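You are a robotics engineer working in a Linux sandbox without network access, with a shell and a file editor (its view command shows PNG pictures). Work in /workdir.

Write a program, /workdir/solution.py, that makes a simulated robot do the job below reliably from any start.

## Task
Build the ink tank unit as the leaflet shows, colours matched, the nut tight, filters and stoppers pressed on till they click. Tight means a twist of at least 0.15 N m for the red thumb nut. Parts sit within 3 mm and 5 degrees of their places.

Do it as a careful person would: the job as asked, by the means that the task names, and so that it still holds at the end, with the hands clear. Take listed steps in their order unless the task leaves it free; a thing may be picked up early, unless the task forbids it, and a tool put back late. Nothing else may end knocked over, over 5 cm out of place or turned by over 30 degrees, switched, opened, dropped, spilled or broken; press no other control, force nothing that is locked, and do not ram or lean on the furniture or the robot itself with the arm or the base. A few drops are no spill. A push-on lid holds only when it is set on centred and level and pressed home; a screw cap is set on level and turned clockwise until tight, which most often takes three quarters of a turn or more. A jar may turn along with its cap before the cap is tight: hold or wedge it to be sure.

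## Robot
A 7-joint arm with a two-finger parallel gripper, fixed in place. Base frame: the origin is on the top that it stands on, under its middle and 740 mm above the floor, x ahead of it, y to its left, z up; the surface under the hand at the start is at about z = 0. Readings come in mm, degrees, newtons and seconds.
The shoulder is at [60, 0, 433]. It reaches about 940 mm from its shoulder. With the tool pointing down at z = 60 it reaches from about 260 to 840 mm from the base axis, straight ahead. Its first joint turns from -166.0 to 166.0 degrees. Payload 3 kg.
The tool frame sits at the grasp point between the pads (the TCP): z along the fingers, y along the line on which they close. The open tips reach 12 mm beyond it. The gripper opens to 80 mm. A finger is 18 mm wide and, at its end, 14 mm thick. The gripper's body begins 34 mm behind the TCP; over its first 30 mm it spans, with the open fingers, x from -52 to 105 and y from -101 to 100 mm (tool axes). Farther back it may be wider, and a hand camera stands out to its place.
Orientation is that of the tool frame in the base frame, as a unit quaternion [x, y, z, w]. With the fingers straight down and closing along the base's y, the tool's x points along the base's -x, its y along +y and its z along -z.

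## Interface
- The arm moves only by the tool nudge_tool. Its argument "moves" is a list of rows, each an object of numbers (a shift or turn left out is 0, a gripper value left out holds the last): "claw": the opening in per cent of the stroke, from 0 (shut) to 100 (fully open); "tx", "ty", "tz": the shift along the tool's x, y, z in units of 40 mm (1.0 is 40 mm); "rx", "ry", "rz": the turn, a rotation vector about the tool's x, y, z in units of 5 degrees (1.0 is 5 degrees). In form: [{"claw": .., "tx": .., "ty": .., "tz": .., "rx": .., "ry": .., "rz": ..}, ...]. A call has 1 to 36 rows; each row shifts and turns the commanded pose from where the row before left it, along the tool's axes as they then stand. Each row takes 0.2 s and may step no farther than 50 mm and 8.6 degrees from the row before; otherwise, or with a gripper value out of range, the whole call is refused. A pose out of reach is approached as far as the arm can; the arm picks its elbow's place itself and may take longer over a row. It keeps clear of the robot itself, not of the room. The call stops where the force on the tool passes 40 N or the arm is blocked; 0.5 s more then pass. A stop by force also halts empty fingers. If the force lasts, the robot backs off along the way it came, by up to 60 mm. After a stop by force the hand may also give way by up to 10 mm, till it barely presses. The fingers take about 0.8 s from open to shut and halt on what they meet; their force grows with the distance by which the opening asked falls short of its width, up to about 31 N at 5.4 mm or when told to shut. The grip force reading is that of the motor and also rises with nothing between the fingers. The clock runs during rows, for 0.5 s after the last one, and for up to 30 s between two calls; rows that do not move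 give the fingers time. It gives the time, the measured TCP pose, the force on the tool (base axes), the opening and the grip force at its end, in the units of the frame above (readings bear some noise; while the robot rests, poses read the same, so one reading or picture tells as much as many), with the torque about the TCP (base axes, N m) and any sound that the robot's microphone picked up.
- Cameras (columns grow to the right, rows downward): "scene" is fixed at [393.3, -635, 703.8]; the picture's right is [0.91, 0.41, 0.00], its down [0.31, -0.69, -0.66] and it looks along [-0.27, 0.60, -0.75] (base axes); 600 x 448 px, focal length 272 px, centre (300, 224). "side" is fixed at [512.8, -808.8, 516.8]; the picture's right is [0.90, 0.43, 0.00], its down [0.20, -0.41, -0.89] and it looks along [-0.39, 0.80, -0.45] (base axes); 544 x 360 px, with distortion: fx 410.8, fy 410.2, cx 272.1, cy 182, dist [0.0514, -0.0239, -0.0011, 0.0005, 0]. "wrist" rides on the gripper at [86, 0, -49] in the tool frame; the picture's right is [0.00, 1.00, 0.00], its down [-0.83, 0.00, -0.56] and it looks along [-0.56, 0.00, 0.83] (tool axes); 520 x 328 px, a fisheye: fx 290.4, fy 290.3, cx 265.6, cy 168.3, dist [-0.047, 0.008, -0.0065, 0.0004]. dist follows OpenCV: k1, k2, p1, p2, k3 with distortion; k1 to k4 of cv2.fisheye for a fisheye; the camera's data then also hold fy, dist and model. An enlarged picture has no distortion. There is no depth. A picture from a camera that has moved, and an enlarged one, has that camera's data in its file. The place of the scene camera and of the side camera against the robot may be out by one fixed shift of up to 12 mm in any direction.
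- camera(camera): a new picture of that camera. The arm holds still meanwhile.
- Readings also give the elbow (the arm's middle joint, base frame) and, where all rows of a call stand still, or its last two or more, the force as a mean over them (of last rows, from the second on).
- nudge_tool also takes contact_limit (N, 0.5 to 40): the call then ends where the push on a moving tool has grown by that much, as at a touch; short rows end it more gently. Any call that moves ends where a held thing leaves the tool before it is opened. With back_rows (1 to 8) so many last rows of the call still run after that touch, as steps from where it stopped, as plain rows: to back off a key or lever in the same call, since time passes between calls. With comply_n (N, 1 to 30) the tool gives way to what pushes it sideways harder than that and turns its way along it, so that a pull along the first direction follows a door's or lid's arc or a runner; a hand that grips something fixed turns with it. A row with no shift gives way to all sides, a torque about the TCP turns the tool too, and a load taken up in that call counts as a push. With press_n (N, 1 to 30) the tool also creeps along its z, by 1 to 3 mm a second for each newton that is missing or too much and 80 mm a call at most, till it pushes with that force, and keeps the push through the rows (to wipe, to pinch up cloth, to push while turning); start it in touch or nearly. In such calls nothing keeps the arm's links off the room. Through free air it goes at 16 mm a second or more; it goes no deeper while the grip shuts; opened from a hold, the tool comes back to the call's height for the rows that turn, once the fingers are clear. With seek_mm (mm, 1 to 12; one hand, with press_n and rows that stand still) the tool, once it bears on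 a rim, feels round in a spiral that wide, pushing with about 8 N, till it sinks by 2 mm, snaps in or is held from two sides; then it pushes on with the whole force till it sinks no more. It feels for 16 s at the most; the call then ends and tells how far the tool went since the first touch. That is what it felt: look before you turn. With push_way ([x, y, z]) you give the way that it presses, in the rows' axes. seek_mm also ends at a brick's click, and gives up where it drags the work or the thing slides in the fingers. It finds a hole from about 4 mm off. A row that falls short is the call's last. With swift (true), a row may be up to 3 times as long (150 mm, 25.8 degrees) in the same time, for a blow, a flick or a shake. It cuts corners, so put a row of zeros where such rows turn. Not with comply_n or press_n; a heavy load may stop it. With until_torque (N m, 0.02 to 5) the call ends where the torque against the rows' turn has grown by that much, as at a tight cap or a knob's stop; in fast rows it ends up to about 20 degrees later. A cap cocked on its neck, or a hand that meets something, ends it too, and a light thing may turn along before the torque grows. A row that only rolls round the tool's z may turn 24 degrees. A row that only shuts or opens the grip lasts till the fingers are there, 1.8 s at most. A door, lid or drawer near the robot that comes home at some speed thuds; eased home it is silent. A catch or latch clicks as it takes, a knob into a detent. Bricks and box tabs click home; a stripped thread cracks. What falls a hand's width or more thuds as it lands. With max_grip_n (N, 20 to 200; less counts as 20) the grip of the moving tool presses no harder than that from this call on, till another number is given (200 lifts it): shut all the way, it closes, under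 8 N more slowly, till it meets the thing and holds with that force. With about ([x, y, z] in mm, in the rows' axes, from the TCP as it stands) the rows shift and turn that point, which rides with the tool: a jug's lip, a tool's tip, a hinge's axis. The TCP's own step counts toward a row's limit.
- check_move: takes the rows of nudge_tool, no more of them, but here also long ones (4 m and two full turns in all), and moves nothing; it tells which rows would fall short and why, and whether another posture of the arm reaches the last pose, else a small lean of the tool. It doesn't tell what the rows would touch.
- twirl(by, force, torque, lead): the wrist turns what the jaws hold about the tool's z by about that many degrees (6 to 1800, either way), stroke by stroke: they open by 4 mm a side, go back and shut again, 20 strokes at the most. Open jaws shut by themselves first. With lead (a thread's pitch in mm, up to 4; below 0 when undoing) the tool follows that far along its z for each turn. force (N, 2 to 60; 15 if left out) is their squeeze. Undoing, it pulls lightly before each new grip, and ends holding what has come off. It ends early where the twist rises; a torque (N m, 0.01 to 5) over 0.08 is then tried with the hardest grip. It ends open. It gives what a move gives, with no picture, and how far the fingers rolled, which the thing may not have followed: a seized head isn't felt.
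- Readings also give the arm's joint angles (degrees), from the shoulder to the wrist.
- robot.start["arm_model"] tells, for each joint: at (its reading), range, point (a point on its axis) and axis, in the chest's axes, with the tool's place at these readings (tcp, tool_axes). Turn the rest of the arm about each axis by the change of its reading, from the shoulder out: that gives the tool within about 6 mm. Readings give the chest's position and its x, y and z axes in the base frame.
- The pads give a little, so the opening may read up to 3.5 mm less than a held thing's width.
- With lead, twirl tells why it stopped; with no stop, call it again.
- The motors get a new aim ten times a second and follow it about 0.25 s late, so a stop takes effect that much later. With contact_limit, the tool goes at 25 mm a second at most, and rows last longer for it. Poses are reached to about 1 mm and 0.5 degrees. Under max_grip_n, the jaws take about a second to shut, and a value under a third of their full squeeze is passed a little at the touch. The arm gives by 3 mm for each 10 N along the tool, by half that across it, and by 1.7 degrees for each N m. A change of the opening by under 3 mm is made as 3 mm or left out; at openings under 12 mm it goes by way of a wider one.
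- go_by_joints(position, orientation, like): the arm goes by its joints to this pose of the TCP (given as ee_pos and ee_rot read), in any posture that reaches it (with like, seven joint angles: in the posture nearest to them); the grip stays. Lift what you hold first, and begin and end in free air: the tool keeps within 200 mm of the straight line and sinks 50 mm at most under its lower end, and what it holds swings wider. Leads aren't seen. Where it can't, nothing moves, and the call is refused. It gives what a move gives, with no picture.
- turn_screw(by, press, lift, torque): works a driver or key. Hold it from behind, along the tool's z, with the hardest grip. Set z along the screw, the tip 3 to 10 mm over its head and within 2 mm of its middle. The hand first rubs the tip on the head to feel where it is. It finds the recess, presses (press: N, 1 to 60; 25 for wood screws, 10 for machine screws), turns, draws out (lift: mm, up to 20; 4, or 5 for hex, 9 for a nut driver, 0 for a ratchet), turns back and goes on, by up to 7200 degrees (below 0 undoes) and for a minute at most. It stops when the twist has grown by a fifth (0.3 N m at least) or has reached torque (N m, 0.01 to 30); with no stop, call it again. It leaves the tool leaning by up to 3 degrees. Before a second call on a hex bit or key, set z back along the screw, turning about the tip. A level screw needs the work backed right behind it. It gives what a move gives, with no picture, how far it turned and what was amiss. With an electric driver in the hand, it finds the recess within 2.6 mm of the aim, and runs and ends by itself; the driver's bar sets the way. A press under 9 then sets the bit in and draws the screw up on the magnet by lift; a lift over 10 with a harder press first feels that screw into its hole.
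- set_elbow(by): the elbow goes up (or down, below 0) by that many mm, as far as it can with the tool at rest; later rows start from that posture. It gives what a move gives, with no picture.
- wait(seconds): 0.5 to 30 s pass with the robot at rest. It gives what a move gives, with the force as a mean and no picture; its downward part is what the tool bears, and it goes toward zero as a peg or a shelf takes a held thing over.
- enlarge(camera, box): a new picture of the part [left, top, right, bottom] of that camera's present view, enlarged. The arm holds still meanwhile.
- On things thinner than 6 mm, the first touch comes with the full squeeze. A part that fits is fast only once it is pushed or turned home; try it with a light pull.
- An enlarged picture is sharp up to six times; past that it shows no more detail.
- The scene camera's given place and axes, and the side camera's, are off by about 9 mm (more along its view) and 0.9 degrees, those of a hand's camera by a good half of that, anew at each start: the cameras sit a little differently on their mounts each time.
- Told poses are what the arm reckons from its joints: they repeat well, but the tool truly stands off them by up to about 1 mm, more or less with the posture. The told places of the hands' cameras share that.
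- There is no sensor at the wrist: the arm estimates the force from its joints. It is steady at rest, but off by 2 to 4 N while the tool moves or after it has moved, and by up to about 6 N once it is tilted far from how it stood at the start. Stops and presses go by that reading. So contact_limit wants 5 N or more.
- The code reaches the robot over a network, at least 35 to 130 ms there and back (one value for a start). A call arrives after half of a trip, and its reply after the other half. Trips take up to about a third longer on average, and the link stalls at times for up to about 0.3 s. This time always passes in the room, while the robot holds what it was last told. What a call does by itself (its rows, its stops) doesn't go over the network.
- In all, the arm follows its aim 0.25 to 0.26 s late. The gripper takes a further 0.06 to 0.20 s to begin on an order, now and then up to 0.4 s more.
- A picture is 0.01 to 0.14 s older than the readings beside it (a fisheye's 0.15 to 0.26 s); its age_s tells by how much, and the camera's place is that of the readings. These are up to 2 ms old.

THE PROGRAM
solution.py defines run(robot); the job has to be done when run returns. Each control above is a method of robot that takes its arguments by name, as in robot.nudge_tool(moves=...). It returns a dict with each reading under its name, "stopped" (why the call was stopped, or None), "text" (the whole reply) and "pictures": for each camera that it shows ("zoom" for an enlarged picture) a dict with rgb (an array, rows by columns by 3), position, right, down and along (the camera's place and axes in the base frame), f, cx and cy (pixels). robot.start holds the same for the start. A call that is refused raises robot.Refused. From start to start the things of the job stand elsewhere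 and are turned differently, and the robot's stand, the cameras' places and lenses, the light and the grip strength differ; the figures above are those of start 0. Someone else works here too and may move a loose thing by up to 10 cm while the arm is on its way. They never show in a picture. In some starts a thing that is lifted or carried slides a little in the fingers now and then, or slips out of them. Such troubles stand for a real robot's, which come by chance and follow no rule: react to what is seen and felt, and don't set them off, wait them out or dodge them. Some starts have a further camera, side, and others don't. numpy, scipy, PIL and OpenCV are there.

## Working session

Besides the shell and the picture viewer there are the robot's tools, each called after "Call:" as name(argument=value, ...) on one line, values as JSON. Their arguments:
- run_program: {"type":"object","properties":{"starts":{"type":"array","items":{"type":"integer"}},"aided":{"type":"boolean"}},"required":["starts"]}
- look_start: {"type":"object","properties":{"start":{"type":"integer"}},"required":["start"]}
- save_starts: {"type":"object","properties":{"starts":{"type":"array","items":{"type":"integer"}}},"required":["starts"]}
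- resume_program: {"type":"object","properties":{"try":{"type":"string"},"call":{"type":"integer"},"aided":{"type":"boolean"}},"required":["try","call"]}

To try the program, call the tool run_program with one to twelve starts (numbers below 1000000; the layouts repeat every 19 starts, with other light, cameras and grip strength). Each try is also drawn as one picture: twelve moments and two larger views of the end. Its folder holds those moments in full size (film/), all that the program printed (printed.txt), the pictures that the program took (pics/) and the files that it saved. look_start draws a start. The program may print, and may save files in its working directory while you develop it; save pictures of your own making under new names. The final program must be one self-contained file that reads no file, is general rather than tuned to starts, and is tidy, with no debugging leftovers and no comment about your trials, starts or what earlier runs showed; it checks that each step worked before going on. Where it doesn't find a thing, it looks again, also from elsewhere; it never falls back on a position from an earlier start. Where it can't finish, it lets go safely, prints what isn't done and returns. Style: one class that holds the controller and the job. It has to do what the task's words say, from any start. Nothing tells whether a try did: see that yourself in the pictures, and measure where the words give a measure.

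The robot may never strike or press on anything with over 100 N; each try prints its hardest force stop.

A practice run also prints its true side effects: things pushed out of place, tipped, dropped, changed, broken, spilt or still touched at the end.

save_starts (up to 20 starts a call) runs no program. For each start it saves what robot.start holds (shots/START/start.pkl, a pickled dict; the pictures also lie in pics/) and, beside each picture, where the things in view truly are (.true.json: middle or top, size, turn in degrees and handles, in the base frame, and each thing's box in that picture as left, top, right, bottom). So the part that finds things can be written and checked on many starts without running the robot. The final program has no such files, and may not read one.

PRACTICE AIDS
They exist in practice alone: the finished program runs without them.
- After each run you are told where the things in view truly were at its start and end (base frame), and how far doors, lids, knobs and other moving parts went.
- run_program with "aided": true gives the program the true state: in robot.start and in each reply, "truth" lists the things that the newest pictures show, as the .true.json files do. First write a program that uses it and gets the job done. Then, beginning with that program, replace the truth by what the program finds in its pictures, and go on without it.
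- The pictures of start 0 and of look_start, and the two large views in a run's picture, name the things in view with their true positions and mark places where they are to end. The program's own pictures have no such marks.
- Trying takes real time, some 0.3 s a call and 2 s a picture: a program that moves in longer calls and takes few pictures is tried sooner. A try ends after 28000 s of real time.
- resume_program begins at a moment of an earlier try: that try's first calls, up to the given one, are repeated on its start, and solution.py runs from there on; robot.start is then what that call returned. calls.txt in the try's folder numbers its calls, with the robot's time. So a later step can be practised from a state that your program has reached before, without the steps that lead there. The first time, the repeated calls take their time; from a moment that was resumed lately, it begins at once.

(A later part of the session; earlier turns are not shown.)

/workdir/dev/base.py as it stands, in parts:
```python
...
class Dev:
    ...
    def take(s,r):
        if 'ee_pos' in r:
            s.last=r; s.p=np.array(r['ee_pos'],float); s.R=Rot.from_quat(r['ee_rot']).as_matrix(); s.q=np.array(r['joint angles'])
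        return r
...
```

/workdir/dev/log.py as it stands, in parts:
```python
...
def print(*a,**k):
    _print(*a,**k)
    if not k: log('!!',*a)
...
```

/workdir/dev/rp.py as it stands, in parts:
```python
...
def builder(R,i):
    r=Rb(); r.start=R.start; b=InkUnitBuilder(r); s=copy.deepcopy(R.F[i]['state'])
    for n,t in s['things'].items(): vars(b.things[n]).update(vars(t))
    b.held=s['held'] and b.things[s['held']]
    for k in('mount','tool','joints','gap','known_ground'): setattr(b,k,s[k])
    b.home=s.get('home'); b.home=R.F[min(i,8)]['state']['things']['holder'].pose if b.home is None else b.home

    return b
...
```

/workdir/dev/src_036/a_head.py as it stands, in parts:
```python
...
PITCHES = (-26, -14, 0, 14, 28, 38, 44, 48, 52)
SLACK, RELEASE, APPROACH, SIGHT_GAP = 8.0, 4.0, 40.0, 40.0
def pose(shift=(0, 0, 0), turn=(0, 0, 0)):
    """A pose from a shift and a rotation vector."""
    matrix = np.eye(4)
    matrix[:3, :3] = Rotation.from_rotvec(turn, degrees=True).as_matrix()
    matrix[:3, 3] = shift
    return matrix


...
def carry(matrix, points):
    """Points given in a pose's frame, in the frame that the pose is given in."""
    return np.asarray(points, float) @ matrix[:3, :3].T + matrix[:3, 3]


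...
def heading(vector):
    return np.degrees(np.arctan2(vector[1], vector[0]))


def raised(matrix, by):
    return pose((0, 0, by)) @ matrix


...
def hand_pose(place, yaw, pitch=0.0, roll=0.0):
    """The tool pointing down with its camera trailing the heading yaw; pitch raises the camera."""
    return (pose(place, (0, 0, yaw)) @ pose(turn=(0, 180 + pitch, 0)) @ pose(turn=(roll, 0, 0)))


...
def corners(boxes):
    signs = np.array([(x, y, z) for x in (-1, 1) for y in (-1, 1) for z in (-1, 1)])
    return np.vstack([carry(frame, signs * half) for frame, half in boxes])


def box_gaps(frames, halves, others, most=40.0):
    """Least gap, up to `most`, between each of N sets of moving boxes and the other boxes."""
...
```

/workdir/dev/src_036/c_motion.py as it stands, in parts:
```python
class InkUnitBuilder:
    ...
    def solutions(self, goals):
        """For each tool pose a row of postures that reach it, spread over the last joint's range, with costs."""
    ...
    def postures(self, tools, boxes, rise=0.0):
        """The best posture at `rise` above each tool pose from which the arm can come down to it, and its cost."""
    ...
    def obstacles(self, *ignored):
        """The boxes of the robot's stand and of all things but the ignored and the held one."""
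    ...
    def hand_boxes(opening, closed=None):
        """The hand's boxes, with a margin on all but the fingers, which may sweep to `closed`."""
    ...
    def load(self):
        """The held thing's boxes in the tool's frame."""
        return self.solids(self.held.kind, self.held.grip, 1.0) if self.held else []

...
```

View /tmp/a.png

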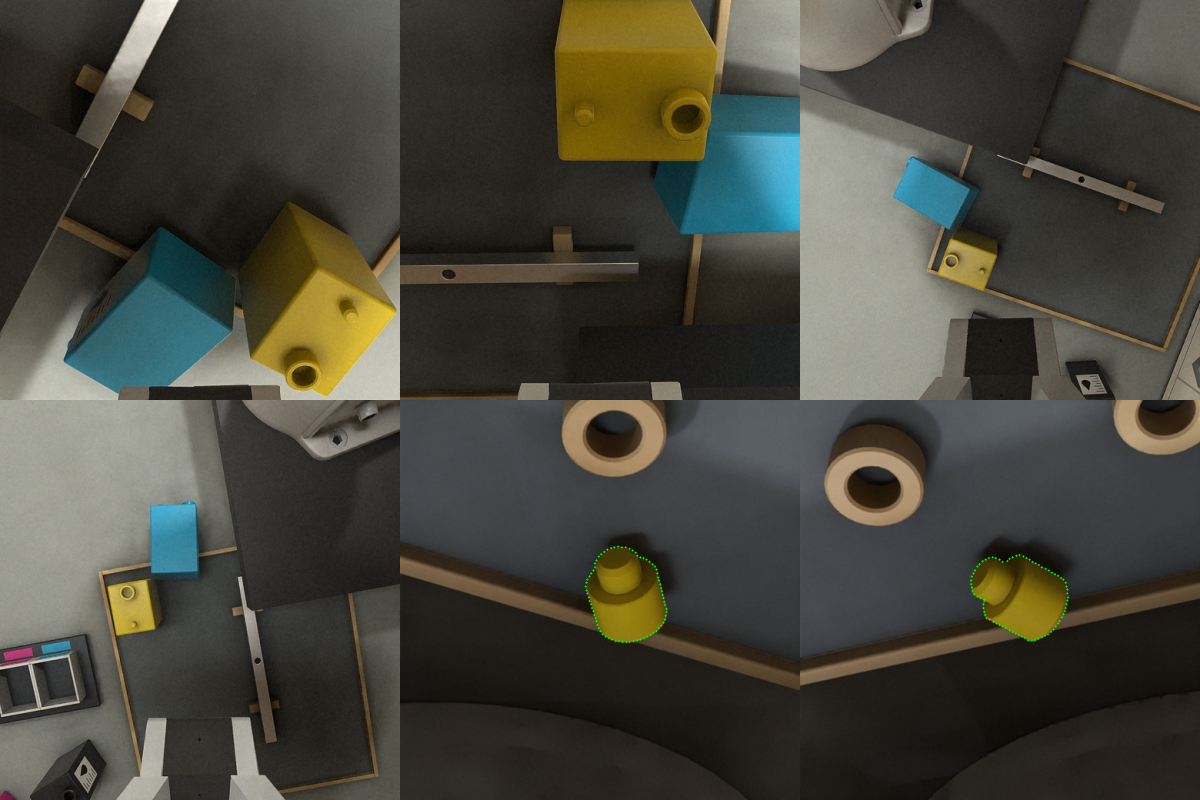

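```bash
cd /workdir && ls shots shots/10 shots/10/pics; python3 - <<'E'
import json,glob
for f in sorted(glob.glob('/workdir/shots/10/pics/*.true.json'))[:1]:
    d=json.load(open(f)); 
    for t in (d if isinstance(d,list) else d.get('things',d)): print(t)
E
grep -n "survey" runs/036_start10/log.txt | cut -c1-200; ls /tmp/*.py | head -80
```

```text
shots:
0
1
10
11
12
13
14
15
16
17
18
2
3
4
5
6
7
8
9

shots/10:
pics
start.pkl

shots/10/pics:
000_scene.json
000_scene.png
000_scene.true.json
000_side.json
000_side.png
000_side.true.json
000_wrist.json
000_wrist.png
000_wrist.true.json
{'name': 'ink tank holder', 'centre': [266.0, 250.0, 53.0], 'size': [230.0, 90.0, 105.0], 'yaw': -90.0, 'tilt': 0, 'foot_top_z': [0.0, 105.0], 'box': [295, 227, 339, 298]}
{'name': 'cyan ink tank', 'centre': [269.0, 440.0, 48.0], 'size': [40.0, 50.0, 83.0], 'yaw': -90.0, 'tilt': 0, 'foot_top_z': [6.0, 89.0], 'box': [291, 301, 315, 330]}
{'name': 'magenta ink tank', 'centre': [387.0, 238.0, 42.0], 'size': [40.0, 50.0, 83.0], 'yaw': 72.0, 'tilt': 0, 'foot_top_z': [0.0, 83.0], 'box': [270, 228, 292, 257]}
{'name': 'yellow ink tank', 'centre': [195.0, 440.0, 48.0], 'size': [40.0, 50.0, 83.0], 'yaw': -90.0, 'tilt': 0, 'foot_top_z': [6.0, 89.0], 'box': [320, 309, 344, 338]}
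{'name': 'black ink tank', 'centre': [343.0, 440.0, 48.0], 'size': [40.0, 50.0, 83.0], 'yaw': -90.0, 'tilt': 0, 'foot_top_z': [6.0, 89.0], 'box': [262, 294, 287, 323]}
{'name': 'clamp bar', 'centre': [286.0, 560.0, 19.0], 'size': [200.0, 13.0, 10.0], 'yaw': 0.0, 'tilt': 0, 'foot_top_z': [14.0, 24.0], 'box': [243, 352, 326, 382]}
{'name': 'cyan stopper', 'centre': [226.0, -132.0, 14.0], 'size': [16.0, 16.0, 20.0], 'yaw': 170.0, 'tilt': 90, 'foot_top_z': [4.0, 24.0]}
{'name': 'cyan air filter', 'centre': [306.0, -191.0, 15.0], 'size': [17.0, 17.0, 25.0], 'yaw': -128.0, 'tilt': 90, 'foot_top_z': [5.0, 25.0]}
{'name': 'magenta stopper', 'centre': [234.0, -3.0, 14.0], 'size': [16.0, 16.0, 20.0], 'yaw': -145.0, 'tilt': 90, 'foot_top_z': [5.0, 23.0]}
{'name': 'magenta air filter', 'centre': [317.0, -152.0, 14.0], 'size': [17.0, 17.0, 25.0], 'yaw': 71.0, 'tilt': 90, 'foot_top_z': [4.0, 24.0]}
{'name': 'yellow stopper', 'centre': [169.0, 11.0, 14.0], 'size': [16.0, 16.0, 20.0], 'yaw': -57.0, 'tilt': 90, 'foot_top_z': [4.0, 24.0]}
{'name': 'yellow air filter', 'centre': [388.0, 310.0, 9.0], 'size': [17.0, 17.0, 25.0], 'yaw': -95.0, 'tilt': 90, 'foot_top_z': [0.0, 17.0], 'box': [272, 263, 278, 272]}
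{'name': 'black stopper', 'centre': [229.0, -196.0, 15.0], 'size': [16.0, 16.0, 20.0], 'yaw': 91.0, 'tilt': 97, 'foot_top_z': [6.0, 24.0]}
{'name': 'black air filter', 'centre': [264.0, -134.0, 15.0], 'size': [17.0, 17.0, 25.0], 'yaw': 92.0, 'tilt': 90, 'foot_top_z': [5.0, 25.0]}
{'name': 'red thumb nut', 'centre': [338.0, -51.0, 14.0], 'size': [25.0, 24.0, 15.0], 'yaw': -118.0, 'tilt': 0, 'foot_top_z': [6.0, 21.0], 'box': [313, 183, 320, 190]}
{'name': 'ink unit leaflet', 'centre': [586.0, 250.0, 133.0], 'size': [420.0, 193.0, 265.0], 'yaw': -90.0, 'tilt': 0, 'foot_top_z': [0.0, 265.0], 'box': [125, 129, 271, 308]}
9:  fit7 survey fittings tray share 0.52 ev 4.7 moved [-0.2  0.3 -0.2] [-0.   0.  -0.4] 
10:  fit8 survey fittings tray share 0.55 ev 6.4 moved [-0.1 -0.1 -0.1] [-0.   0.  -0.4] 
11:  fit9 survey tank tray share 0.65 ev 9.0 moved [ 3.6  0.9 -0.1] [-0. -0. -1.] 
12:  fit10 survey tank tray share 0.70 ev 10.7 moved [ 3.6  0.9 -0.1] [-0. -0. -1.] 
13:  fit11 survey fittings tray share 0.62 ev 8.0 moved [ 3.6  0.9 -0.1] [-0. -0. -1.] 
14:  fit12 survey fittings tray share 0.57 ev 6.7 moved [ 3.6  0.9 -0.1] [-0. -0. -1.] 
15:  fit13 survey tank tray share 0.55 ev 5.9 moved [-0.2  0.3 -0.2] [-0.   0.  -0.4] 
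16:  fit14 survey tank tray share 0.55 ev 5.8 moved [-0.2  0.3 -0.2] [-0.   0.  -0.4] 
17:  sight15 survey cyan tank ['0.82/6.9', '0.82/6.9', '0.82/6.8'] [268.7 438.7  41.4] axis [-0. -0.  1.] err [-0.3 -1.3 -2.6] 2.0s
18:  sight16 survey magenta tank ['0.79/6.0', '0.79/6.0', '0.79/6.0'] [386.9 237.2  37.5] axis [-0.  0.  1.] err [-0.1 -0.8 -0.5] 2.2s
19:  sight17 survey yellow tank ['0.83/6.7', '0.83/6.6', '0.83/6.6'] [194.7 438.8  42.6] axis [-0.  0.  1.] err [-0.4 -1.2 -1.4] 2.0s
20:  sight18 survey black tank ['0.25/-1.8', '0.25/-1.8', '0.25/-1.8'] [323.4 322.   43. ] axis [-0. -0.  1.] err [ -19.6 -118.    -1. ] 15.2s
21:  sight19 survey thumb nut ['0.85/4.3'] [336.8 -51.1  12.2] axis [-0. -0.  1.] err [-1.2 -0.1 -1.8] 0.2s
22:  sight20 survey cyan filter ['0.70/3.4', '0.40/-0.0', '0.32/-0.9'] [ 305.1 -191.4   13.4] axis [ 0.8 -0.6 -0. ] err [-1.3 -0.1 -1.6] 1.1s
23:  sight21 survey magenta filter ['0.71/3.8', '0.69/3.7', '0.37/-0.4'] [ 316.1 -151.9   13.3] axis [-0.9  0.3  0. ] err [-0.4 -0.1 -0.7] 1.4s
24:  sight22 survey yellow filter ['0.67/2.4', '0.52/0.8', '0.42/0.2'] [387.5 309.9   7.6] axis [0.1 1.  0. ] err [-0.6 -0.6 -1.4] 1.0s
25:  sight23 survey black filter ['0.73/4.3', '0.57/1.8', '0.48/1.0'] [ 262.7 -134.6   13.4] axis [-1. -0.  0.] err [-0.8 -0.5 -1.6] 8.4s
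26:  sight24 survey cyan stopper ['0.61/2.1', '0.59/2.1', '0.45/0.5'] [ 224.9 -134.    12.2] axis [ 0.2 -0.1  1. ] err [-1.4 -1.9 -3. ] 0.7s
27:  sight25 survey magenta stopper ['0.75/3.7', '0.58/1.8', '0.56/1.7'] [232.2  -2.6  12.9] axis [-0.6  0.8 -0. ] err [-1.1 -0.7 -1.1] 0.9s
28:  sight26 survey yellow stopper ['0.56/1.4', '0.46/0.5', '0.40/-0.0'] [168.    9.8  13.6] axis [-0.9 -0.4 -0.2] err [ 0.1 -0.7 -0.1] 0.7s
29:  sight27 survey black stopper ['0.80/3.3', '0.68/2.5', '0.63/2.1'] [ 227.8 -194.9   13.7] axis [-0.  1.  0.] err [-1.2 -0.2 -1.3] 6.3s
30:  sight28 survey clamp bar ['0.95/10.4', '0.95/10.4', '0.80/7.4'] [285.3 558.3  17.5] axis [-0.  0.  1.] err [-0.7 -1.7 -1.5] 8.3s
/tmp/d1.py
/tmp/d10.py
/tmp/d11.py
/tmp/d12.py
/tmp/d2.py
/tmp/d3.py
/tmp/d4.py
/tmp/d5.py
/tmp/d6.py
/tmp/d7.py
/tmp/d8.py
/tmp/d9.py
/tmp/e.py
/tmp/e1.py
/tmp/e2.py
/tmp/e3.py
/tmp/e4.py
/tmp/e5.py
/tmp/ed.py
/tmp/m.py
/tmp/p.py
/tmp/s1.py
/tmp/s10.py
/tmp/s2.py
/tmp/s3.py
/tmp/s4.py
/tmp/s5.py
/tmp/s6.py
/tmp/s7.py
/tmp/s8.py
/tmp/s9.py
/tmp/t.py
/tmp/t2.py
/tmp/v1.py
/tmp/x2.py
/tmp/x3.py
/tmp/x_state.py
```

```bash
cd /workdir && cat > /tmp/v2.py <<'E'
import sys,json; sys.path.insert(0,'/workdir/dev')
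from rp import *
for run in sorted(glob.glob('/workdir/runs/036*'))+sorted(glob.glob('/workdir/runs/028*')):
    try: R=load(run)
    except Exception as e: print(run,e); continue
    i=[i for i,f in enumerate(R.F) if f['fn']=='take'][0]; b=builder(R,i); H=np.linalg.inv(b.home)
    print(run[-12:],b.home[:2,3],'%.0f'%heading(b.home[:3,0]),[((H@t.pose)[:2,3],round(heading((H@t.pose)[:3,0]))) for t in b.trays+[b.leaflet] if t.pose is not None])
for s in range(19):
    T={}
    for f in glob.glob('/workdir/shots/%d/pics/*.true.json'%s):
        d=json.load(open(f))
        for t in (d if isinstance(d,list) else d.get('things',d)): T[t['name']]=t
    h=T.get('ink tank holder'); H=np.linalg.inv(pose(h['centre'],(0,0,h['yaw'])))
    print(s,len(T),h['centre'][:2],h['yaw'],'bar',carry(H,T['clamp bar']['centre'])[:2] if 'clamp bar' in T else None,'min x',min(t['centre'][0] for t in T.values()),[ (n,t['centre'][:2]) for n,t in T.items() if t['centre'][0]<200 and -170<t['centre'][1]<250])
E
python3 /tmp/v2.py
```

```text
/036_start10 [265.5 249.3] -90 [(array([314.9,  35. ]), -2), (array([-289.3,   40. ]), 0), (array([  1.4, 225.1]), 0)]
/036_start14 [435.7 -60.6] -45 [(array([292.6,  38.7]), 10), (array([-289.6,   40. ]), 0), (array([ -3.3, 226.5]), 0)]
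/036_start17 [265.9  49.9] -90 [(array([289.9,  40.2]), 12), (array([-289.4,   40.2]), 0), (array([ -1.7, 225.4]), 0)]
/036_start18 [399.6 265.7] 0 [(array([289.3,  38.3]), 0), (array([-289. ,   39.7]), 0), (array([ -1.2, 225. ]), 0)]
s/036_start7 [265.9  50.5] -90 [(array([289.3,  39.9]), 0), (array([-289.2,   40.7]), 0), (array([  1. , 226.8]), 0)]
s/036_start9 [450.4 266.1] 0 [(array([288.7,  38.9]), 0), (array([-289.5,   40.9]), 0), (array([-20.8, 219.6]), 1)]
s/028_start0 [266.   50.5] -90 [(array([289.2,  40.9]), 0), (array([-289.5,   40.7]), 0), (array([  0.6, 224.9]), 0)]
s/028_start2 [265.1  49.7] -90 [(array([284. ,  36.6]), 1), (array([-288.3,   40.5]), 0), (array([  1.1, 228.8]), 0)]
/workdir/runs/028_start5 [Errno 2] No such file or directory: '/workdir/runs/028_start5/fits.pkl'
s/028_start6 [266.5  50.3] -90 [(array([289.9,  39.8]), 0), (array([-290.4,   39.2]), 0), (array([ 16. , 220.8]), -1)]
0 16 [266.0, 50.0] -90.0 bar [-310.   20.] min x 41.0 [('yellow ink tank', [195.0, 240.0])]
1 15 [500.0, 216.0] 0.0 bar [-310.   20.] min x 190.0 [('clamp bar', [190.0, 236.0])]
2 16 [266.0, 50.0] -90.0 bar [-310.   20.] min x 21.0 [('yellow ink tank', [195.0, 240.0]), ('magenta stopper', [21.0, -161.0])]
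3 16 [266.0, 150.0] -90.0 bar [-310.   20.] min x 90.0 []
4 16 [400.0, 266.0] 0.0 bar [-310.   20.] min x 90.0 []
5 15 [506.0, 201.0] -135.0 bar [-310.4   20.5] min x 173.0 [('magenta stopper', [173.0, -98.0])]
6 16 [266.0, 50.0] -90.0 bar [-310.   20.] min x 1.0 [('yellow ink tank', [195.0, 240.0])]
7 16 [266.0, 50.0] -90.0 bar [-310.   20.] min x 79.0 []
8 16 [266.0, 50.0] -90.0 bar [-310.   20.] min x 15.0 [('yellow ink tank', [195.0, 240.0])]
9 15 [450.0, 266.0] 0.0 bar [-310.   20.] min x 140.0 [('cyan ink tank', [196.0, 207.0])]
10 16 [266.0, 250.0] -90.0 bar [-310.   20.] min x 169.0 [('yellow stopper', [169.0, 11.0])]
11 15 [266.0, 150.0] -90.0 bar [-310.   20.] min x 195.0 []
12 16 [450.0, 266.0] 0.0 bar [-310.   20.] min x 140.0 []
13 16 [266.0, 50.0] -90.0 bar [-310.   20.] min x 62.0 []
14 16 [436.0, -59.0] -45.0 bar [-310.4   19.1] min x 230.0 []
15 16 [266.0, 50.0] -90.0 bar [-310.   20.] min x 53.0 [('yellow ink tank', [195.0, 240.0])]
16 16 [450.0, 266.0] 0.0 bar [-310.   20.] min x 140.0 []
17 16 [266.0, 50.0] -90.0 bar [-310.   20.] min x 52.0 [('yellow ink tank', [195.0, 240.0]), ('magenta stopper', [56.0, -165.0])]
18 16 [400.0, 266.0] 0.0 bar [-310.   20.] min x 90.0 []
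```

```bash
cd /workdir && cat > /tmp/v3.py <<'E'
import sys,json,time; sys.path.insert(0,'/workdir/dev')
from rp import *
R=load('036_start10'); b=builder(R,311); t=b.things['yellow stopper']
boxes=b.obstacles(t); print(b.limits)
for yaw in (180,-169,-158,-147):
  for pitch in PITCHES:
    tool=hand_pose((170,11,0),yaw,pitch); tool=raised(tool,7.3-carry(tool,corners(b.hand_boxes(24)[-6:]))[:,2].min())
    hb=b.hand_boxes(28)
    g=[[box_gaps((tool@h[0])[None,None],h[1][None],[o],25.)[0] for o in boxes] for h in hb]; g=np.array(g)
    J,c=b.solutions(tool[None]); j,c2=b.postures(tool[None],boxes,APPROACH)
    print(yaw,pitch,tool[:3,2],'gap %.1f'%g.min(),np.unravel_index(g.argmin(),g.shape),'ik %.1f %.1f'%(c.min(),c2[0]),j[0])
E
python3 /tmp/v3.py
```

```text
[[-164.  164.]
 [ -99.   99.]
 [-164.  164.]
 [   6.  174.]
 [-164.  164.]
 [ -33.  179.]
 [-209.  119.]]
180 -26 [-0.4  0.  -0.9] gap -8.0 (np.int64(3), np.int64(0)) ik 3.0 4.8 [  15.2   44.4  -23.5  155.1 -124.9  -16.7  -63. ]
180 -14 [-0.2  0.  -1. ] gap -19.7 (np.int64(3), np.int64(0)) ik 4.1 5.3 [ -12.8   36.1   -1.7  160.6 -143.     4.   -51. ]
180 0 [-0.  0. -1.] gap -38.1 (np.int64(6), np.int64(7)) ik 6.4 inf [ -20.8  -69.4  162.   180.7  162.1   70.  -201. ]
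180 14 [ 0.2 -0.  -1. ] gap -90.1 (np.int64(6), np.int64(8)) ik inf inf [ -18.1  -61.6  169.4  176.7  174.9   45.2 -201. ]
180 28 [ 0.5 -0.  -0.9] gap -129.8 (np.int64(6), np.int64(8)) ik 7.5 inf [ -12.6  -62.2  173.   169.4 -175.5   24.6 -201. ]
180 38 [ 0.6 -0.  -0.8] gap -137.0 (np.int64(6), np.int64(10)) ik 5.4 inf [  -7.9  -65.6  173.5  163.  -170.8   11.4 -201. ]
180 44 [ 0.7 -0.  -0.7] gap -134.0 (np.int64(6), np.int64(10)) ik 4.7 inf [  -5.1  -68.5  173.4  158.9 -168.6    3.9 -201. ]
180 48 [ 0.7 -0.  -0.7] gap -124.4 (np.int64(6), np.int64(10)) ik 4.3 inf [  -3.2  -70.7  173.2  156.1 -167.4   -1.  -201. ]
180 52 [ 0.8 -0.  -0.6] gap -113.8 (np.int64(6), np.int64(10)) ik 3.9 inf [  -1.4  -73.   173.   153.3 -166.3   -5.8 -201. ]
-169 -26 [-0.4 -0.1 -0.9] gap -11.2 (np.int64(3), np.int64(0)) ik 2.9 4.9 [  24.6   45.   -26.9  155.4 -123.6  -16.9  -69. ]
-169 -14 [-0.2 -0.  -1. ] gap -22.8 (np.int64(3), np.int64(0)) ik 4.1 5.2 [  -5.7   35.8   -4.2  160.6 -143.1    3.9  -57. ]
-169 0 [-0. -0. -1.] gap -43.7 (np.int64(6), np.int64(7)) ik 6.4 inf [  -9.7  -71.7  169.   181.4  169.    73.1 -201. ]
-169 14 [ 0.2  0.  -1. ] gap -100.0 (np.int64(6), np.int64(7)) ik inf inf [  -6.8  -63.2  175.5  177.3 -178.9   47.2 -201. ]
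-169 28 [ 0.5  0.1 -0.9] gap -127.5 (np.int64(6), np.int64(10)) ik 7.8 inf [  -0.8  -62.9  177.8  169.9 -170.2   25.8 -201. ]
-169 38 [ 0.6  0.1 -0.8] gap -135.0 (np.int64(6), np.int64(10)) ik 5.6 inf [   4.4  -65.9  177.5  163.5 -166.1   12.1 -201. ]
-169 44 [ 0.7  0.1 -0.7] gap -128.7 (np.int64(6), np.int64(8)) ik 4.9 inf [   7.5  -68.6  177.   159.4 -164.3    4.3 -201. ]
-169 48 [ 0.7  0.1 -0.7] gap -127.5 (np.int64(6), np.int64(8)) ik 4.5 inf [   9.5  -70.7  176.5  156.5 -163.2   -0.8 -201. ]
-169 52 [ 0.8  0.2 -0.6] gap -119.1 (np.int64(6), np.int64(8)) ik 4.1 inf [  11.4  -73.   176.1  153.7 -162.3   -5.7 -201. ]
-158 -26 [-0.4 -0.2 -0.9] gap -20.2 (np.int64(1), np.int64(0)) ik 3.1 5.0 [  32.7   45.3  -29.4  155.9 -122.7  -16.3  -75. ]
-158 -14 [-0.2 -0.1 -1. ] gap -30.5 (np.int64(1), np.int64(0)) ik 4.1 5.3 [   0.8   35.4   -6.3  160.7 -143.4    4.3  -63. ]
-158 0 [-0. -0. -1.] gap -49.7 (np.int64(6), np.int64(7)) ik 6.4 inf [   1.1  -72.9  176.6  181.7  176.6   74.6 -201. ]
-158 14 [ 0.2  0.1 -1. ] gap -94.3 (np.int64(6), np.int64(7)) ik inf inf [   4.4  -63.8 -177.9  177.4 -172.2   48.  -201. ]
-158 28 [ 0.4  0.2 -0.9] gap -124.8 (np.int64(6), np.int64(10)) ik 8.0 inf [  11.3  -62.9 -177.2  169.9 -164.7   25.8 -201. ]
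-158 38 [ 0.6  0.2 -0.8] gap -124.8 (np.int64(6), np.int64(9)) ik 5.8 inf [  17.   -65.7 -178.6  163.4 -161.3   11.7 -201. ]
-158 44 [ 0.6  0.3 -0.7] gap -124.8 (np.int64(6), np.int64(9)) ik 5.1 inf [  20.4  -68.2 -179.6  159.3 -159.7    3.7 -201. ]
-158 48 [ 0.7  0.3 -0.7] gap -113.7 (np.int64(6), np.int64(9)) ik 4.6 inf [  22.6  -70.2  179.7  156.4 -158.9   -1.5 -201. ]
-158 52 [ 0.7  0.3 -0.6] gap -101.2 (np.int64(6), np.int64(9)) ik 4.2 inf [  24.6  -72.4  179.   153.6 -158.2   -6.5 -201. ]
-147 -26 [-0.4 -0.2 -0.9] gap -37.3 (np.int64(1), np.int64(0)) ik 3.0 5.0 [  39.8   45.3  -31.1  156.7 -122.   -14.8  -81. ]
-147 -14 [-0.2 -0.1 -1. ] gap -41.8 (np.int64(1), np.int64(0)) ik 4.1 5.3 [   6.7   35.1   -8.   161.1 -143.9    5.2  -69. ]
-147 0 [-0. -0. -1.] gap -55.9 (np.int64(6), np.int64(7)) ik 6.4 inf [  11.9  -72.8 -175.5  181.7 -175.6   74.4 -201. ]
-147 14 [ 0.2  0.1 -1. ] gap -87.2 (np.int64(6), np.int64(7)) ik inf inf [  15.9  -63.5 -171.4  177.1 -165.5   47.4 -201. ]
-147 28 [ 0.4  0.3 -0.9] gap -103.4 (np.int64(6), np.int64(10)) ik 8.4 inf [  23.8  -62.2 -172.6  169.3 -159.2   24.6 -201. ]
-147 38 [ 0.5  0.3 -0.8] gap -103.4 (np.int64(6), np.int64(10)) ik 6.2 inf [  30.1  -64.7 -175.   162.8 -156.5   10.2 -201. ]
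-147 44 [ 0.6  0.4 -0.7] gap -103.4 (np.int64(6), np.int64(9)) ik 5.3 inf [  33.7  -67.2 -176.6  158.7 -155.4    2.  -201. ]
-147 48 [ 0.6  0.4 -0.7] gap -103.4 (np.int64(6), np.int64(9)) ik 4.8 inf [  36.   -69.1 -177.6  155.9 -154.7   -3.2 -201. ]
-147 52 [ 0.7  0.4 -0.6] gap -103.4 (np.int64(6), np.int64(9)) ik 4.0 inf [  38.2  -71.3 -178.5  153.  -154.2   -8.4 -201. ]
```

```bash
cd /workdir && sed -i 's/for yaw in (180,-169,-158,-147)/for yaw in (0,11,22,33)/; s/for pitch in PITCHES/for pitch in PITCHES[3:]+(56,60)/' /tmp/v3.py && python3 /tmp/v3.py | tail -32
```

```text
0 14 [-0.2  0.  -1. ] gap -38.9 (np.int64(5), np.int64(7)) ik 4.5 inf [ 176.9  -37.4  178.6  157.2 -163.3    0.6 -201. ]
0 28 [-0.5  0.  -0.9] gap -37.5 (np.int64(4), np.int64(7)) ik 2.8 6.7 [  23.5   47.9  -29.9  155.1 -117.6  -22.9  111. ]
0 38 [-0.6  0.  -0.8] gap -43.0 (np.int64(4), np.int64(7)) ik 2.2 4.9 [ 65.7  41.  -32.7 165.   70.8  43.4 -45. ]
0 44 [-0.7  0.  -0.7] gap -33.5 (np.int64(4), np.int64(7)) ik 1.8 3.0 [ 26.1  32.3 -10.7 165.9  33.1  30.1 -21. ]
0 48 [-0.7  0.  -0.7] gap -26.8 (np.int64(4), np.int64(7)) ik 1.6 2.5 [ 12.5  32.4  -4.4 164.4  15.4  32.1  -9. ]
0 52 [-0.8  0.  -0.6] gap -20.0 (np.int64(4), np.int64(7)) ik 1.4 2.2 [  5.4  33.7  -1.  162.    6.6  36.4  -3. ]
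0 56 [-0.8  0.  -0.6] gap -12.9 (np.int64(4), np.int64(7)) ik 1.3 2.0 [  5.7  35.6  -1.5 159.2   6.4  41.4  -3. ]
0 60 [-0.9  0.  -0.5] gap -5.7 (np.int64(4), np.int64(7)) ik 1.3 1.8 [  5.9  37.7  -1.8 156.3   6.2  46.2  -3. ]
11 14 [-0.2 -0.  -1. ] gap -43.3 (np.int64(5), np.int64(7)) ik 4.4 inf [-174.7  -37.4  176.7  156.8 -167.6    0.3 -201. ]
11 28 [-0.5 -0.1 -0.9] gap -37.8 (np.int64(5), np.int64(7)) ik 2.7 6.2 [  33.3   49.1  -33.4  155.5 -116.   -23.6  105. ]
11 38 [-0.6 -0.1 -0.8] gap -44.9 (np.int64(4), np.int64(7)) ik 2.2 5.3 [ 63.9  38.5 -27.6 165.8  64.1  35.9 -45. ]
11 44 [-0.7 -0.1 -0.7] gap -36.4 (np.int64(4), np.int64(7)) ik 1.8 3.0 [ 26.2  31.8  -8.8 166.9  19.3  27.1 -15. ]
11 48 [-0.7 -0.1 -0.7] gap -29.8 (np.int64(4), np.int64(7)) ik 1.6 2.5 [ -1.4  32.4   4.5 164.4 -15.2  32.1   9. ]
11 52 [-0.8 -0.2 -0.6] gap -23.1 (np.int64(4), np.int64(7)) ik 1.4 2.2 [  5.7  33.7   1.1 162.   -6.5  36.4   3. ]
11 56 [-0.8 -0.2 -0.6] gap -16.2 (np.int64(4), np.int64(7)) ik 1.3 2.0 [  5.4  35.6   1.6 159.2  -6.2  41.4   3. ]
11 60 [-0.9 -0.2 -0.5] gap -9.2 (np.int64(4), np.int64(7)) ik 1.3 1.8 [  5.1  37.7   1.9 156.3  -6.   46.2   3. ]
22 14 [-0.2 -0.1 -1. ] gap -43.3 (np.int64(5), np.int64(7)) ik 4.4 6.8 [  -2.2   35.    -5.5  161.7 -139.5    5.6  111. ]
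22 28 [-0.4 -0.2 -0.9] gap -37.5 (np.int64(4), np.int64(7)) ik 2.8 6.0 [  38.3   48.5  -32.8  154.7 -120.8  -21.   105. ]
22 38 [-0.6 -0.2 -0.8] gap -44.9 (np.int64(4), np.int64(7)) ik 2.2 6.4 [ 77.7  42.4 -31.7 165.6  67.8  38.5 -51. ]
22 44 [-0.6 -0.3 -0.7] gap -37.4 (np.int64(4), np.int64(7)) ik 1.9 3.2 [ 40.5  33.1 -13.9 167.   22.8  27.  -21. ]
22 48 [-0.7 -0.3 -0.7] gap -31.2 (np.int64(4), np.int64(7)) ik 1.6 2.5 [  7.   32.3   1.9 164.5 -20.2  32.2   9. ]
22 52 [-0.7 -0.3 -0.6] gap -24.8 (np.int64(4), np.int64(7)) ik 1.5 2.2 [ 14.2  33.8  -1.2 162.2 -11.1  36.2   3. ]
22 56 [-0.8 -0.3 -0.6] gap -18.3 (np.int64(4), np.int64(7)) ik 1.4 2.0 [ 13.7  35.6  -0.5 159.4 -10.7  41.1   3. ]
22 60 [-0.8 -0.3 -0.5] gap -12.4 (np.int64(2), np.int64(78)) ik 1.3 1.9 [ 13.4  37.7   0.1 156.6 -10.3  46.    3. ]
33 14 [-0.2 -0.1 -1. ] gap -43.3 (np.int64(5), np.int64(7)) ik 4.4 6.2 [   3.5   34.6   -7.1  162.  -140.1    6.4  105. ]
33 28 [-0.4 -0.3 -0.9] gap -37.5 (np.int64(4), np.int64(7)) ik 2.8 5.7 [  45.7   48.7  -34.7  155.6 -119.9  -19.5   99. ]
33 38 [-0.5 -0.3 -0.8] gap -44.4 (np.int64(4), np.int64(7)) ik 2.3 6.0 [ 90.6  46.6 -34.5 165.6  71.9  41.  -57. ]
33 44 [-0.6 -0.4 -0.7] gap -36.4 (np.int64(4), np.int64(7)) ik 1.9 3.8 [ 53.9  34.9 -17.9 167.3  26.6  26.3 -27. ]
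33 48 [-0.6 -0.4 -0.7] gap -30.8 (np.int64(4), np.int64(7)) ik 1.7 2.7 [ 15.9  32.3  -1.  164.8 -25.   31.8   9. ]
33 52 [-0.7 -0.4 -0.6] gap -25.1 (np.int64(4), np.int64(7)) ik 1.5 2.3 [ 14.4  34.    1.1 162.2 -24.1  37.1   9. ]
33 56 [-0.7 -0.5 -0.6] gap -19.2 (np.int64(4), np.int64(7)) ik 1.4 2.1 [ 22.4  35.7  -2.7 159.9 -15.   40.5   3. ]
33 60 [-0.7 -0.5 -0.5] gap -13.1 (np.int64(4), np.int64(7)) ik 1.3 1.9 [ 22.   37.7  -1.8 157.1 -14.4  45.3   3. ]
```

```bash
cd /workdir && for d in runs/0{18,19,2,3}*; do n=$(grep -c "stopped.*left the tool" $d/log.txt 2>/dev/null); m=$(grep -c "take[0-9]* cost" $d/log.txt 2>/dev/null); echo "$d slips $n picks $m"; done; grep -E "^==|!!|left the|laid|thud|NO " runs/036_start17/log.txt | cut -c1-200
```

```text
runs/018_start0 slips 1 picks 31
runs/018_start1 slips 1 picks 17
runs/018_start2 slips 0 picks 10
runs/018_start3 slips 4 picks 12
runs/019_start0 slips  picks 
runs/020_start0 slips  picks 
runs/021_start0 slips  picks 
runs/022_start0 slips  picks 
runs/023_start3 slips  picks 
runs/024_start0 slips 0 picks 24
runs/024_start2 slips 0 picks 20
runs/024_start3 slips 0 picks 22
runs/024_start5 slips 0 picks 17
runs/025_start2 slips 0 picks 17
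runs/026_start2 slips 0 picks 28
runs/027_start2 slips 0 picks 25
runs/028_start0 slips 5 picks 23
runs/028_start2 slips 0 picks 1
runs/028_start5 slips 0 picks 2
runs/028_start6 slips 0 picks 21
runs/029_start2 slips 0 picks 26
runs/030_start2 slips 0 picks 0
runs/031_start2 slips 0 picks 18
runs/032_start2 slips 0 picks 4
runs/033_start2 slips 1 picks 4
runs/034_start2 slips 0 picks 0
runs/035_start2 slips 0 picks 27
runs/036_start10 slips 0 picks 22
runs/036_start14 slips 0 picks 7
runs/036_start17 slips 6 picks 35
runs/036_start18 slips 0 picks 28
runs/036_start7 slips 2 picks 22
runs/036_start9 slips 1 picks 1
  NO ROUTE [  35.3    1.5  -25.   167.     6.7   21.4 -176.3] [  25.7    2.7  -28.2  165.8 -137.2   -2.5  -45. ]
== cyan tank call 101 t 176 cpu 69
== magenta tank call 137 t 234 cpu 73
== yellow tank call 170 t 279 cpu 78
== black tank call 216 t 347 cpu 82
   #234 go_by_joints {} [410.8  82.4 127.3] F [-1.1 -0.8  1.1] gap 1.6  stopped: the held thing left the tool 
!! Trouble with the black tank: the held thing left the tool.
== black tank call 236 t 379 cpu 85
!! Trouble with the black tank: the black tank is no longer where it was.
== black tank call 252 t 406 cpu 88
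  laid
== black tank call 287 t 468 cpu 101
  laid
== black tank call 309 t 507 cpu 103
== clamp bar call 342 t 553 cpu 108
== thumb nut call 374 t 598 cpu 110
== cyan filter call 416 t 828 cpu 113
== magenta filter call 448 t 883 cpu 115
  laid
== magenta filter call 471 t 919 cpu 118
   #488 go_by_joints {} [ 447.1 -210.2  244.5] F [ 0.6 -0.8  0.4] gap 0.0  heard: thud | stopped: the held thing left the tool 'thud'
!! Trouble with the magenta filter: the held thing left the tool.
== magenta filter call 489 t 945 cpu 120
!! Trouble with the magenta filter: I can't make out how the magenta filter lies in the fingers.
  laid
== yellow filter call 534 t 1013 cpu 123
  laid
== yellow filter call 555 t 1049 cpu 127
== black filter call 583 t 1094 cpu 129
== magenta filter call 619 t 1152 cpu 131
== cyan stopper call 651 t 1200 cpu 133
!! Trouble with the cyan stopper: the cyan stopper doesn't stay put in the fingers.
  laid
== cyan stopper call 695 t 1261 cpu 138
!! Trouble with the cyan stopper: I can't make out how the cyan stopper lies in the fingers.
  laid
== magenta stopper call 720 t 1300 cpu 142
!! Trouble with the magenta stopper: I find no clear way for the arm.
== magenta stopper call 740 t 1331 cpu 144
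  laid
== yellow stopper call 768 t 1377 cpu 149
  laid
== yellow stopper call 794 t 1423 cpu 154
   #813 go_by_joints {} [ 431.2 -317.1  116.7] F [ 0.8  3.2 -0.7] gap 0.0  heard: thud | stopped: the held thing left the tool 'thud'
!! Trouble with the yellow stopper: the held thing left the tool.
== yellow stopper call 815 t 1455 cpu 158
  laid
== black stopper call 836 t 1492 cpu 162
   #856 go_by_joints {} [ 276.6 -339.   195.3] F [-0.1  1.2  0.7] gap 0.0  heard: thud | stopped: the held thing left the tool 'thud'
!! Trouble with the black stopper: the held thing left the tool.
== black stopper call 857 t 1521 cpu 163
   #876 go_by_joints {} [ 344.4 -169.6  155.2] F [ 4.1  4.3 -2.2] gap 0.0  heard: thud | stopped: the held thing left the tool 'thud'
!! Trouble with the black stopper: the held thing left the tool.
== black stopper call 878 t 1550 cpu 164
== cyan stopper call 910 t 1601 cpu 166
== magenta stopper call 946 t 1654 cpu 170
  laid
== magenta stopper call 969 t 1693 cpu 174
== yellow stopper call 1000 t 1743 cpu 177
   #1025 go_by_joints {} [432.2  -5.9 196.2] F [-0.3  0.4  1.7] gap 0.0  heard: thud | stopped: the held thing left the tool 'thud'
!! Trouble with the yellow stopper: the held thing left the tool.
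== yellow stopper call 1026 t 1783 cpu 180
  laid
== yellow stopper call 1055 t 1834 cpu 183
  laid
== yellow stopper call 1078 t 1873 cpu 188
!! The ink tank unit is built.
```

```bash
cd /workdir && grep -n "" runs/036_start18/log.txt | sed -n '/== cyan stopper/,$p' | cut -c1-200 | grep -v "examine .* tray" | grep -v "check_grip\|sight_unit\|RECOVER\|lower left\|fit.* examine" | head -90
```

```text
346:== cyan stopper call 442 t 877 cpu 107
347:  sight222 examine cyan stopper ['0.92/5.5', '0.92/5.4', '0.92/5.4'] [691.8 169.1  13.6] axis [-0.9  0.3 -0. ] err [-0.  -0.3 -0.4] 0.4s
351:  take226 None 0.2s
352:  take227 cost 20.8 w 16 tool z [0.43, -0.32, -0.84] at [686.6 171.4  29.8] part in hand [-7.5  3.9 21.4] 6.1s
353:  fit228 close_on cyan stopper share 0.82 ev 2.9 moved [ 0.5 -0.3 -0. ] [0.  0.  0.2] err [ 0.5 -0.7  0.3]
354:   #460 nudge_tool {'contact_limit': 7.0} [687.4 171.2  30.3] F [ 2.3 -1.3  1.6] gap 28.8   
356:   #461 nudge_tool {} [686.7 171.6  31. ] F [ 2.  -2.7  4.1] gap 0.0   
357:!! Trouble with the cyan stopper: the fingers didn't get a good hold of the cyan stopper.
359:== cyan stopper call 466 t 918 cpu 114
360:  sight229 examine cyan stopper ['0.91/5.4', '0.91/5.3', '0.53/1.3'] [707.7 172.9  13.1] axis [-0.9  0.5  0. ] err [-0.2 -0.7 -0.9] 0.3s
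364:  take233 None 0.2s
365:  take234 cost 28.5 w 16 tool z [0.47, -0.48, -0.74] at [698.9 178.8  29.6] part in hand [ 5.7  3.5 26.1] 4.3s
366:  fit235 close_on cyan stopper share 0.75 ev 2.6 moved [ 0.5 -0.3 -0. ] [ 0.  0. -0.] err [-0.1 -1.   0.3]
367:   #480 nudge_tool {'contact_limit': 7.0} [700.  178.5  29.4] F [ 0.6 -3.4  1.3] gap 32.9   
369:   #481 nudge_tool {} [699.9 178.5  29.3] F [ 0.8 -2.2  0.9] gap 0.0   
370:!! Trouble with the cyan stopper: the fingers didn't get a good hold of the cyan stopper.
372:== magenta stopper call 486 t 948 cpu 119
373:  sight236 examine magenta stopper ['0.93/5.3', '0.93/5.3', '0.67/2.5'] [734.8 166.5  13.5] axis [-0.3 -1.   0. ] err [-0.8 -0.3 -0.5] 0.4s
377:  take240 None 0.2s
378:  take241 cost 17.9 w 20 tool z [-0.16, -0.3, -0.94] at [739.5 167.2  28.3] part in hand [ 4.  13.5 13.7] 4.3s
379:  fit242 close_on magenta stopper share 0.85 ev 3.3 moved [ 0.3  0.2 -0. ] [-0.   0.  -0.2] err [-0.5 -0.4  0.3]
380:   #499 nudge_tool {'contact_limit': 7.0} [739.6 167.4  28.6] F [ 1.8 -2.6 -0.8] gap 30.1   
382:   #500 nudge_tool {} [741.  168.2  31.9] F [ 1.8 -2.2  5.2] gap 0.0   
383:!! Trouble with the magenta stopper: the fingers didn't get a good hold of the magenta stopper.
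385:== magenta stopper call 505 t 980 cpu 124
386:  sight243 examine magenta stopper ['0.89/4.4', '0.88/4.3', '0.48/0.8'] [729.8 161.4  13. ] axis [-0.2 -1.   0. ] err [ 0.1 -0.4 -1.1] 0.4s
390:  take247 None 0.2s
391:  take248 cost 17.8 w 20 tool z [-0.14, -0.31, -0.94] at [734.5 162.3  28.3] part in hand [ -4.  -13.5  13.7] 4.0s
392:  fit249 close_on magenta stopper share 0.89 ev 3.6 moved [ 0.3 -0.2 -0. ] [-0.   0.   0.2] err [ 0.4 -0.9  0.3]
393:   #517 nudge_tool {'contact_limit': 7.0} [735.2 161.9  28.6] F [ 1.9 -1.2  1.1] gap 27.9   
395:   #518 nudge_tool {} [736.  163.1  31.1] F [ 2.4 -0.3  4.5] gap 0.0   
396:!! Trouble with the magenta stopper: the fingers didn't get a good hold of the magenta stopper.
398:== yellow stopper call 523 t 1008 cpu 129
399:  sight250 examine yellow stopper ['0.92/5.0', '0.92/4.9', '0.91/4.9'] [725.2 217.3  13.4] axis [ 0.4 -0.9  0. ] err [-0.3  0.4 -0.6] 0.4s
410:  take261 cost 14.7 w 16 tool z [-0.08, 0.63, -0.78] at [727.8 209.5  25.4] part in hand [ 8.1 -1.2 20.4] 0.3s
411:  fit262 close_on yellow stopper share 0.82 ev 3.1 moved [ 0.   0.6 -0. ] [-0. -0.  0.] err [-0.4  0.7  0.3]
412:   #561 nudge_tool {'contact_limit': 7.0} [728.  210.4  25.2] F [-2.   0.9  1.7] gap 23.9   
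414:   #562 nudge_tool {} [728.  210.3  25.2] F [-1.9  0.8  1.7] gap 13.9   
415:!! Trouble with the yellow stopper: the yellow stopper can't be set in as it is held.
417:   #570 nudge_tool {'contact_limit': 7.0} [635.6 348.4  25.2] F [ 2.6 -2.6  0.7] gap 13.9  stopped in row 17: the force on the tool changed by as much as was asked 
419:  laid
420:== yellow stopper call 572 t 1082 cpu 135
421:  sight263 examine yellow stopper ['0.94/5.8', '0.94/5.8', '0.39/-0.1'] [640.4 341.9  13. ] axis [-0.5  0.9  0. ] err [ 0.1 -0.1 -1. ] 0.3s
425:  take267 cost 6.1 w 16 tool z [0.31, -0.53, -0.79] at [635.2 350.5  22. ] part in hand [11.9  0.  19. ] 0.3s
426:  fit268 close_on yellow stopper share 0.73 ev 2.4 moved [ 0.2 -0.4 -0. ] [ 0.   0.  -0.1] err [ 0.1 -0.6  0.3]
427:   #584 nudge_tool {'contact_limit': 7.0} [635.5 349.8  21.6] F [ 2.2 -1.6  2. ] gap 23.9   
429:   #585 nudge_tool {} [635.5 349.8  21.6] F [ 2.  -1.4  2.1] gap 14.3   
430:!! Trouble with the yellow stopper: the yellow stopper can't be set in as it is held.
432:   #591 nudge_tool {'contact_limit': 7.0} [635.7 350.2  21.7] F [ 0.6 -3.3  2.1] gap 14.3  stopped in row 16: the force on the tool changed by as much as was asked 
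434:  laid
435:== black stopper call 593 t 1114 cpu 138
436:  sight269 examine black stopper ['0.93/5.8', '0.55/1.6', '0.49/0.9'] [666.1  91.6   7.6] axis [-0.8 -0.6  0. ] err [ 0.1 -0.6 -0.4] 0.5s
440:  take273 cost 9.8 w 16 tool z [0.56, 0.42, -0.72] at [657.9  85.3  15.8] part in hand [10.1  0.  20.2] 0.7s
441:  fit274 close_on black stopper share 0.89 ev 3.6 moved [ 0.4  0.6 -0. ] [-0.  0. -0.] err [ 0.6 -0.1  0.3]
442:   #607 nudge_tool {'contact_limit': 7.0} [658.7  85.3  15.8] F [-2.5 -0.4  2.6] gap 24.2   
444:   #608 nudge_tool {} [658.8  85.3  15.7] F [-2.5 -0.3  2.6] gap 13.9   
449:   #622 nudge_tool {'contact_limit': 7.0} [478.1 256.7 112.5] F [ 1.3 -2.5 -0.4] gap 14.6   
451:   #623 nudge_tool {'contact_limit': 7.0} [478.5 257.1 109.1] F [ 0.7 -2.6  1. ] gap 14.6  stopped in row 5: the force on the tool changed by as much as was asked 
453:   #624 nudge_tool {'press_n': 28.0, 'seek_mm': 3} [477.5 251.5 107. ] F [ 2.5 -1.8  1.2] gap 14.6  the tool went since the first touch: [-1.1, -5.6, -1.6] | heard: snap | stopped in row 10: it sa
454:  set_on done
455:== cyan stopper call 626 t 1175 cpu 140
456:  sight279 examine cyan stopper ['0.90/5.1', '0.91/5.1', '0.36/-0.4'] [707.4 159.   13.3] axis [-1.   0.1 -0. ] err [-0.4 -0.2 -0.7] 0.3s
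460:  take283 None 0.2s
461:  take284 cost 21.0 w 16 tool z [0.68, -0.29, -0.68] at [697.1 160.7  28. ] part in hand [ 5.4 -2.8 24.6] 5.2s
462:  fit285 close_on cyan stopper share 0.73 ev 2.0 moved [ 0.7 -0.3 -0. ] [ 0.   0.  -0.3] err [ 0.2 -0.5  0.3]
463:   #642 nudge_tool {'contact_limit': 7.0} [697.2 161.   27.3] F [ 1.5 -2.7  2.5] gap 26.4   
465:   #643 nudge_tool {} [697.2 161.1  27.6] F [ 0.1 -3.1  2.8] gap 0.0   
466:!! Trouble with the cyan stopper: the fingers didn't get a good hold of the cyan stopper.
468:== cyan stopper call 648 t 1211 cpu 146
469:  sight286 examine cyan stopper ['0.91/4.7', '0.90/4.6', '0.73/3.1'] [715.2 155.7  13. ] axis [-0.9 -0.4  0. ] err [ 0.4 -0.8 -1. ] 0.4s
473:  take290 None 0.2s
474:  take291 cost 17.6 w 16 tool z [0.53, -0.07, -0.84] at [707.6 153.8  29.5] part in hand [-9.6  3.8 21.7] 4.7s
475:  fit292 close_on cyan stopper share 0.64 ev 1.6 moved [ 0.5  0.4 -0. ] [-0.   0.  -0.5] err [ 0.6 -0.4  0.3]
476:   #662 nudge_tool {'contact_limit': 7.0} [708.6 153.9  29.4] F [ 0.9 -1.3 -0.1] gap 27.0   
478:   #663 nudge_tool {} [708.  154.2  30.6] F [ 0.9 -1.4  2.7] gap 0.0   
479:!! Trouble with the cyan stopper: the fingers didn't get a good hold of the cyan stopper.
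481:== magenta stopper call 668 t 1243 cpu 152
482:  sight293 examine magenta stopper ['0.86/4.7', '0.86/4.6', '0.32/-0.8'] [740.7 153.   13.1] axis [-0.4 -0.9  0. ] err [-0.8  0.1 -0.9] 0.5s
486:  take297 None 0.2s
487:  take298 cost 18.9 w 20 tool z [-0.02, -0.41, -0.91] at [744.7 153.7  29.8] part in hand [ -6.9 -13.9  13.9] 4.6s
488:  fit299 close_on magenta stopper share 0.86 ev 3.3 moved [ 0.6 -0.5 -0. ] [-0.  0. -0.] err [-0.4 -0.5  0.3]
489:   #680 nudge_tool {'contact_limit': 7.0} [744.8 152.7  29.9] F [ 1.4 -0.8  0.3] gap 30.1   
491:   #681 nudge_tool {} [746.1 154.3  33.7] F [ 1.7 -1.8  5.2] gap 0.0   
492:!! Trouble with the magenta stopper: the fingers didn't get a good hold of the magenta stopper.
494:== magenta stopper call 686 t 1273 cpu 158
495:  sight300 examine magenta stopper ['0.94/5.1', '0.94/5.0', '0.40/-0.0'] [742.  146.6  13.8] axis [ 0.2 -1.   0. ] err [-0.2 -0.2 -0.2] 0.4s
506:  take311 None 0.3s
507:  take312 cost 13.1 w 16 tool z [-0.3, 0.74, -0.61] at [743.2 142.2  24.1] part in hand [ 1.8  0.8 18.3] 1.1s
508:  fit313 close_on magenta stopper share 0.77 ev 3.1 moved [-0.2  0.8 -0. ] [-0.  -0.   0.2] err [-0.5  0.6  0.3]
509:   #724 nudge_tool {'contact_limit': 7.0} [743.4 143.   23.5] F [0.4 0.9 0.6] gap 23.9   
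```

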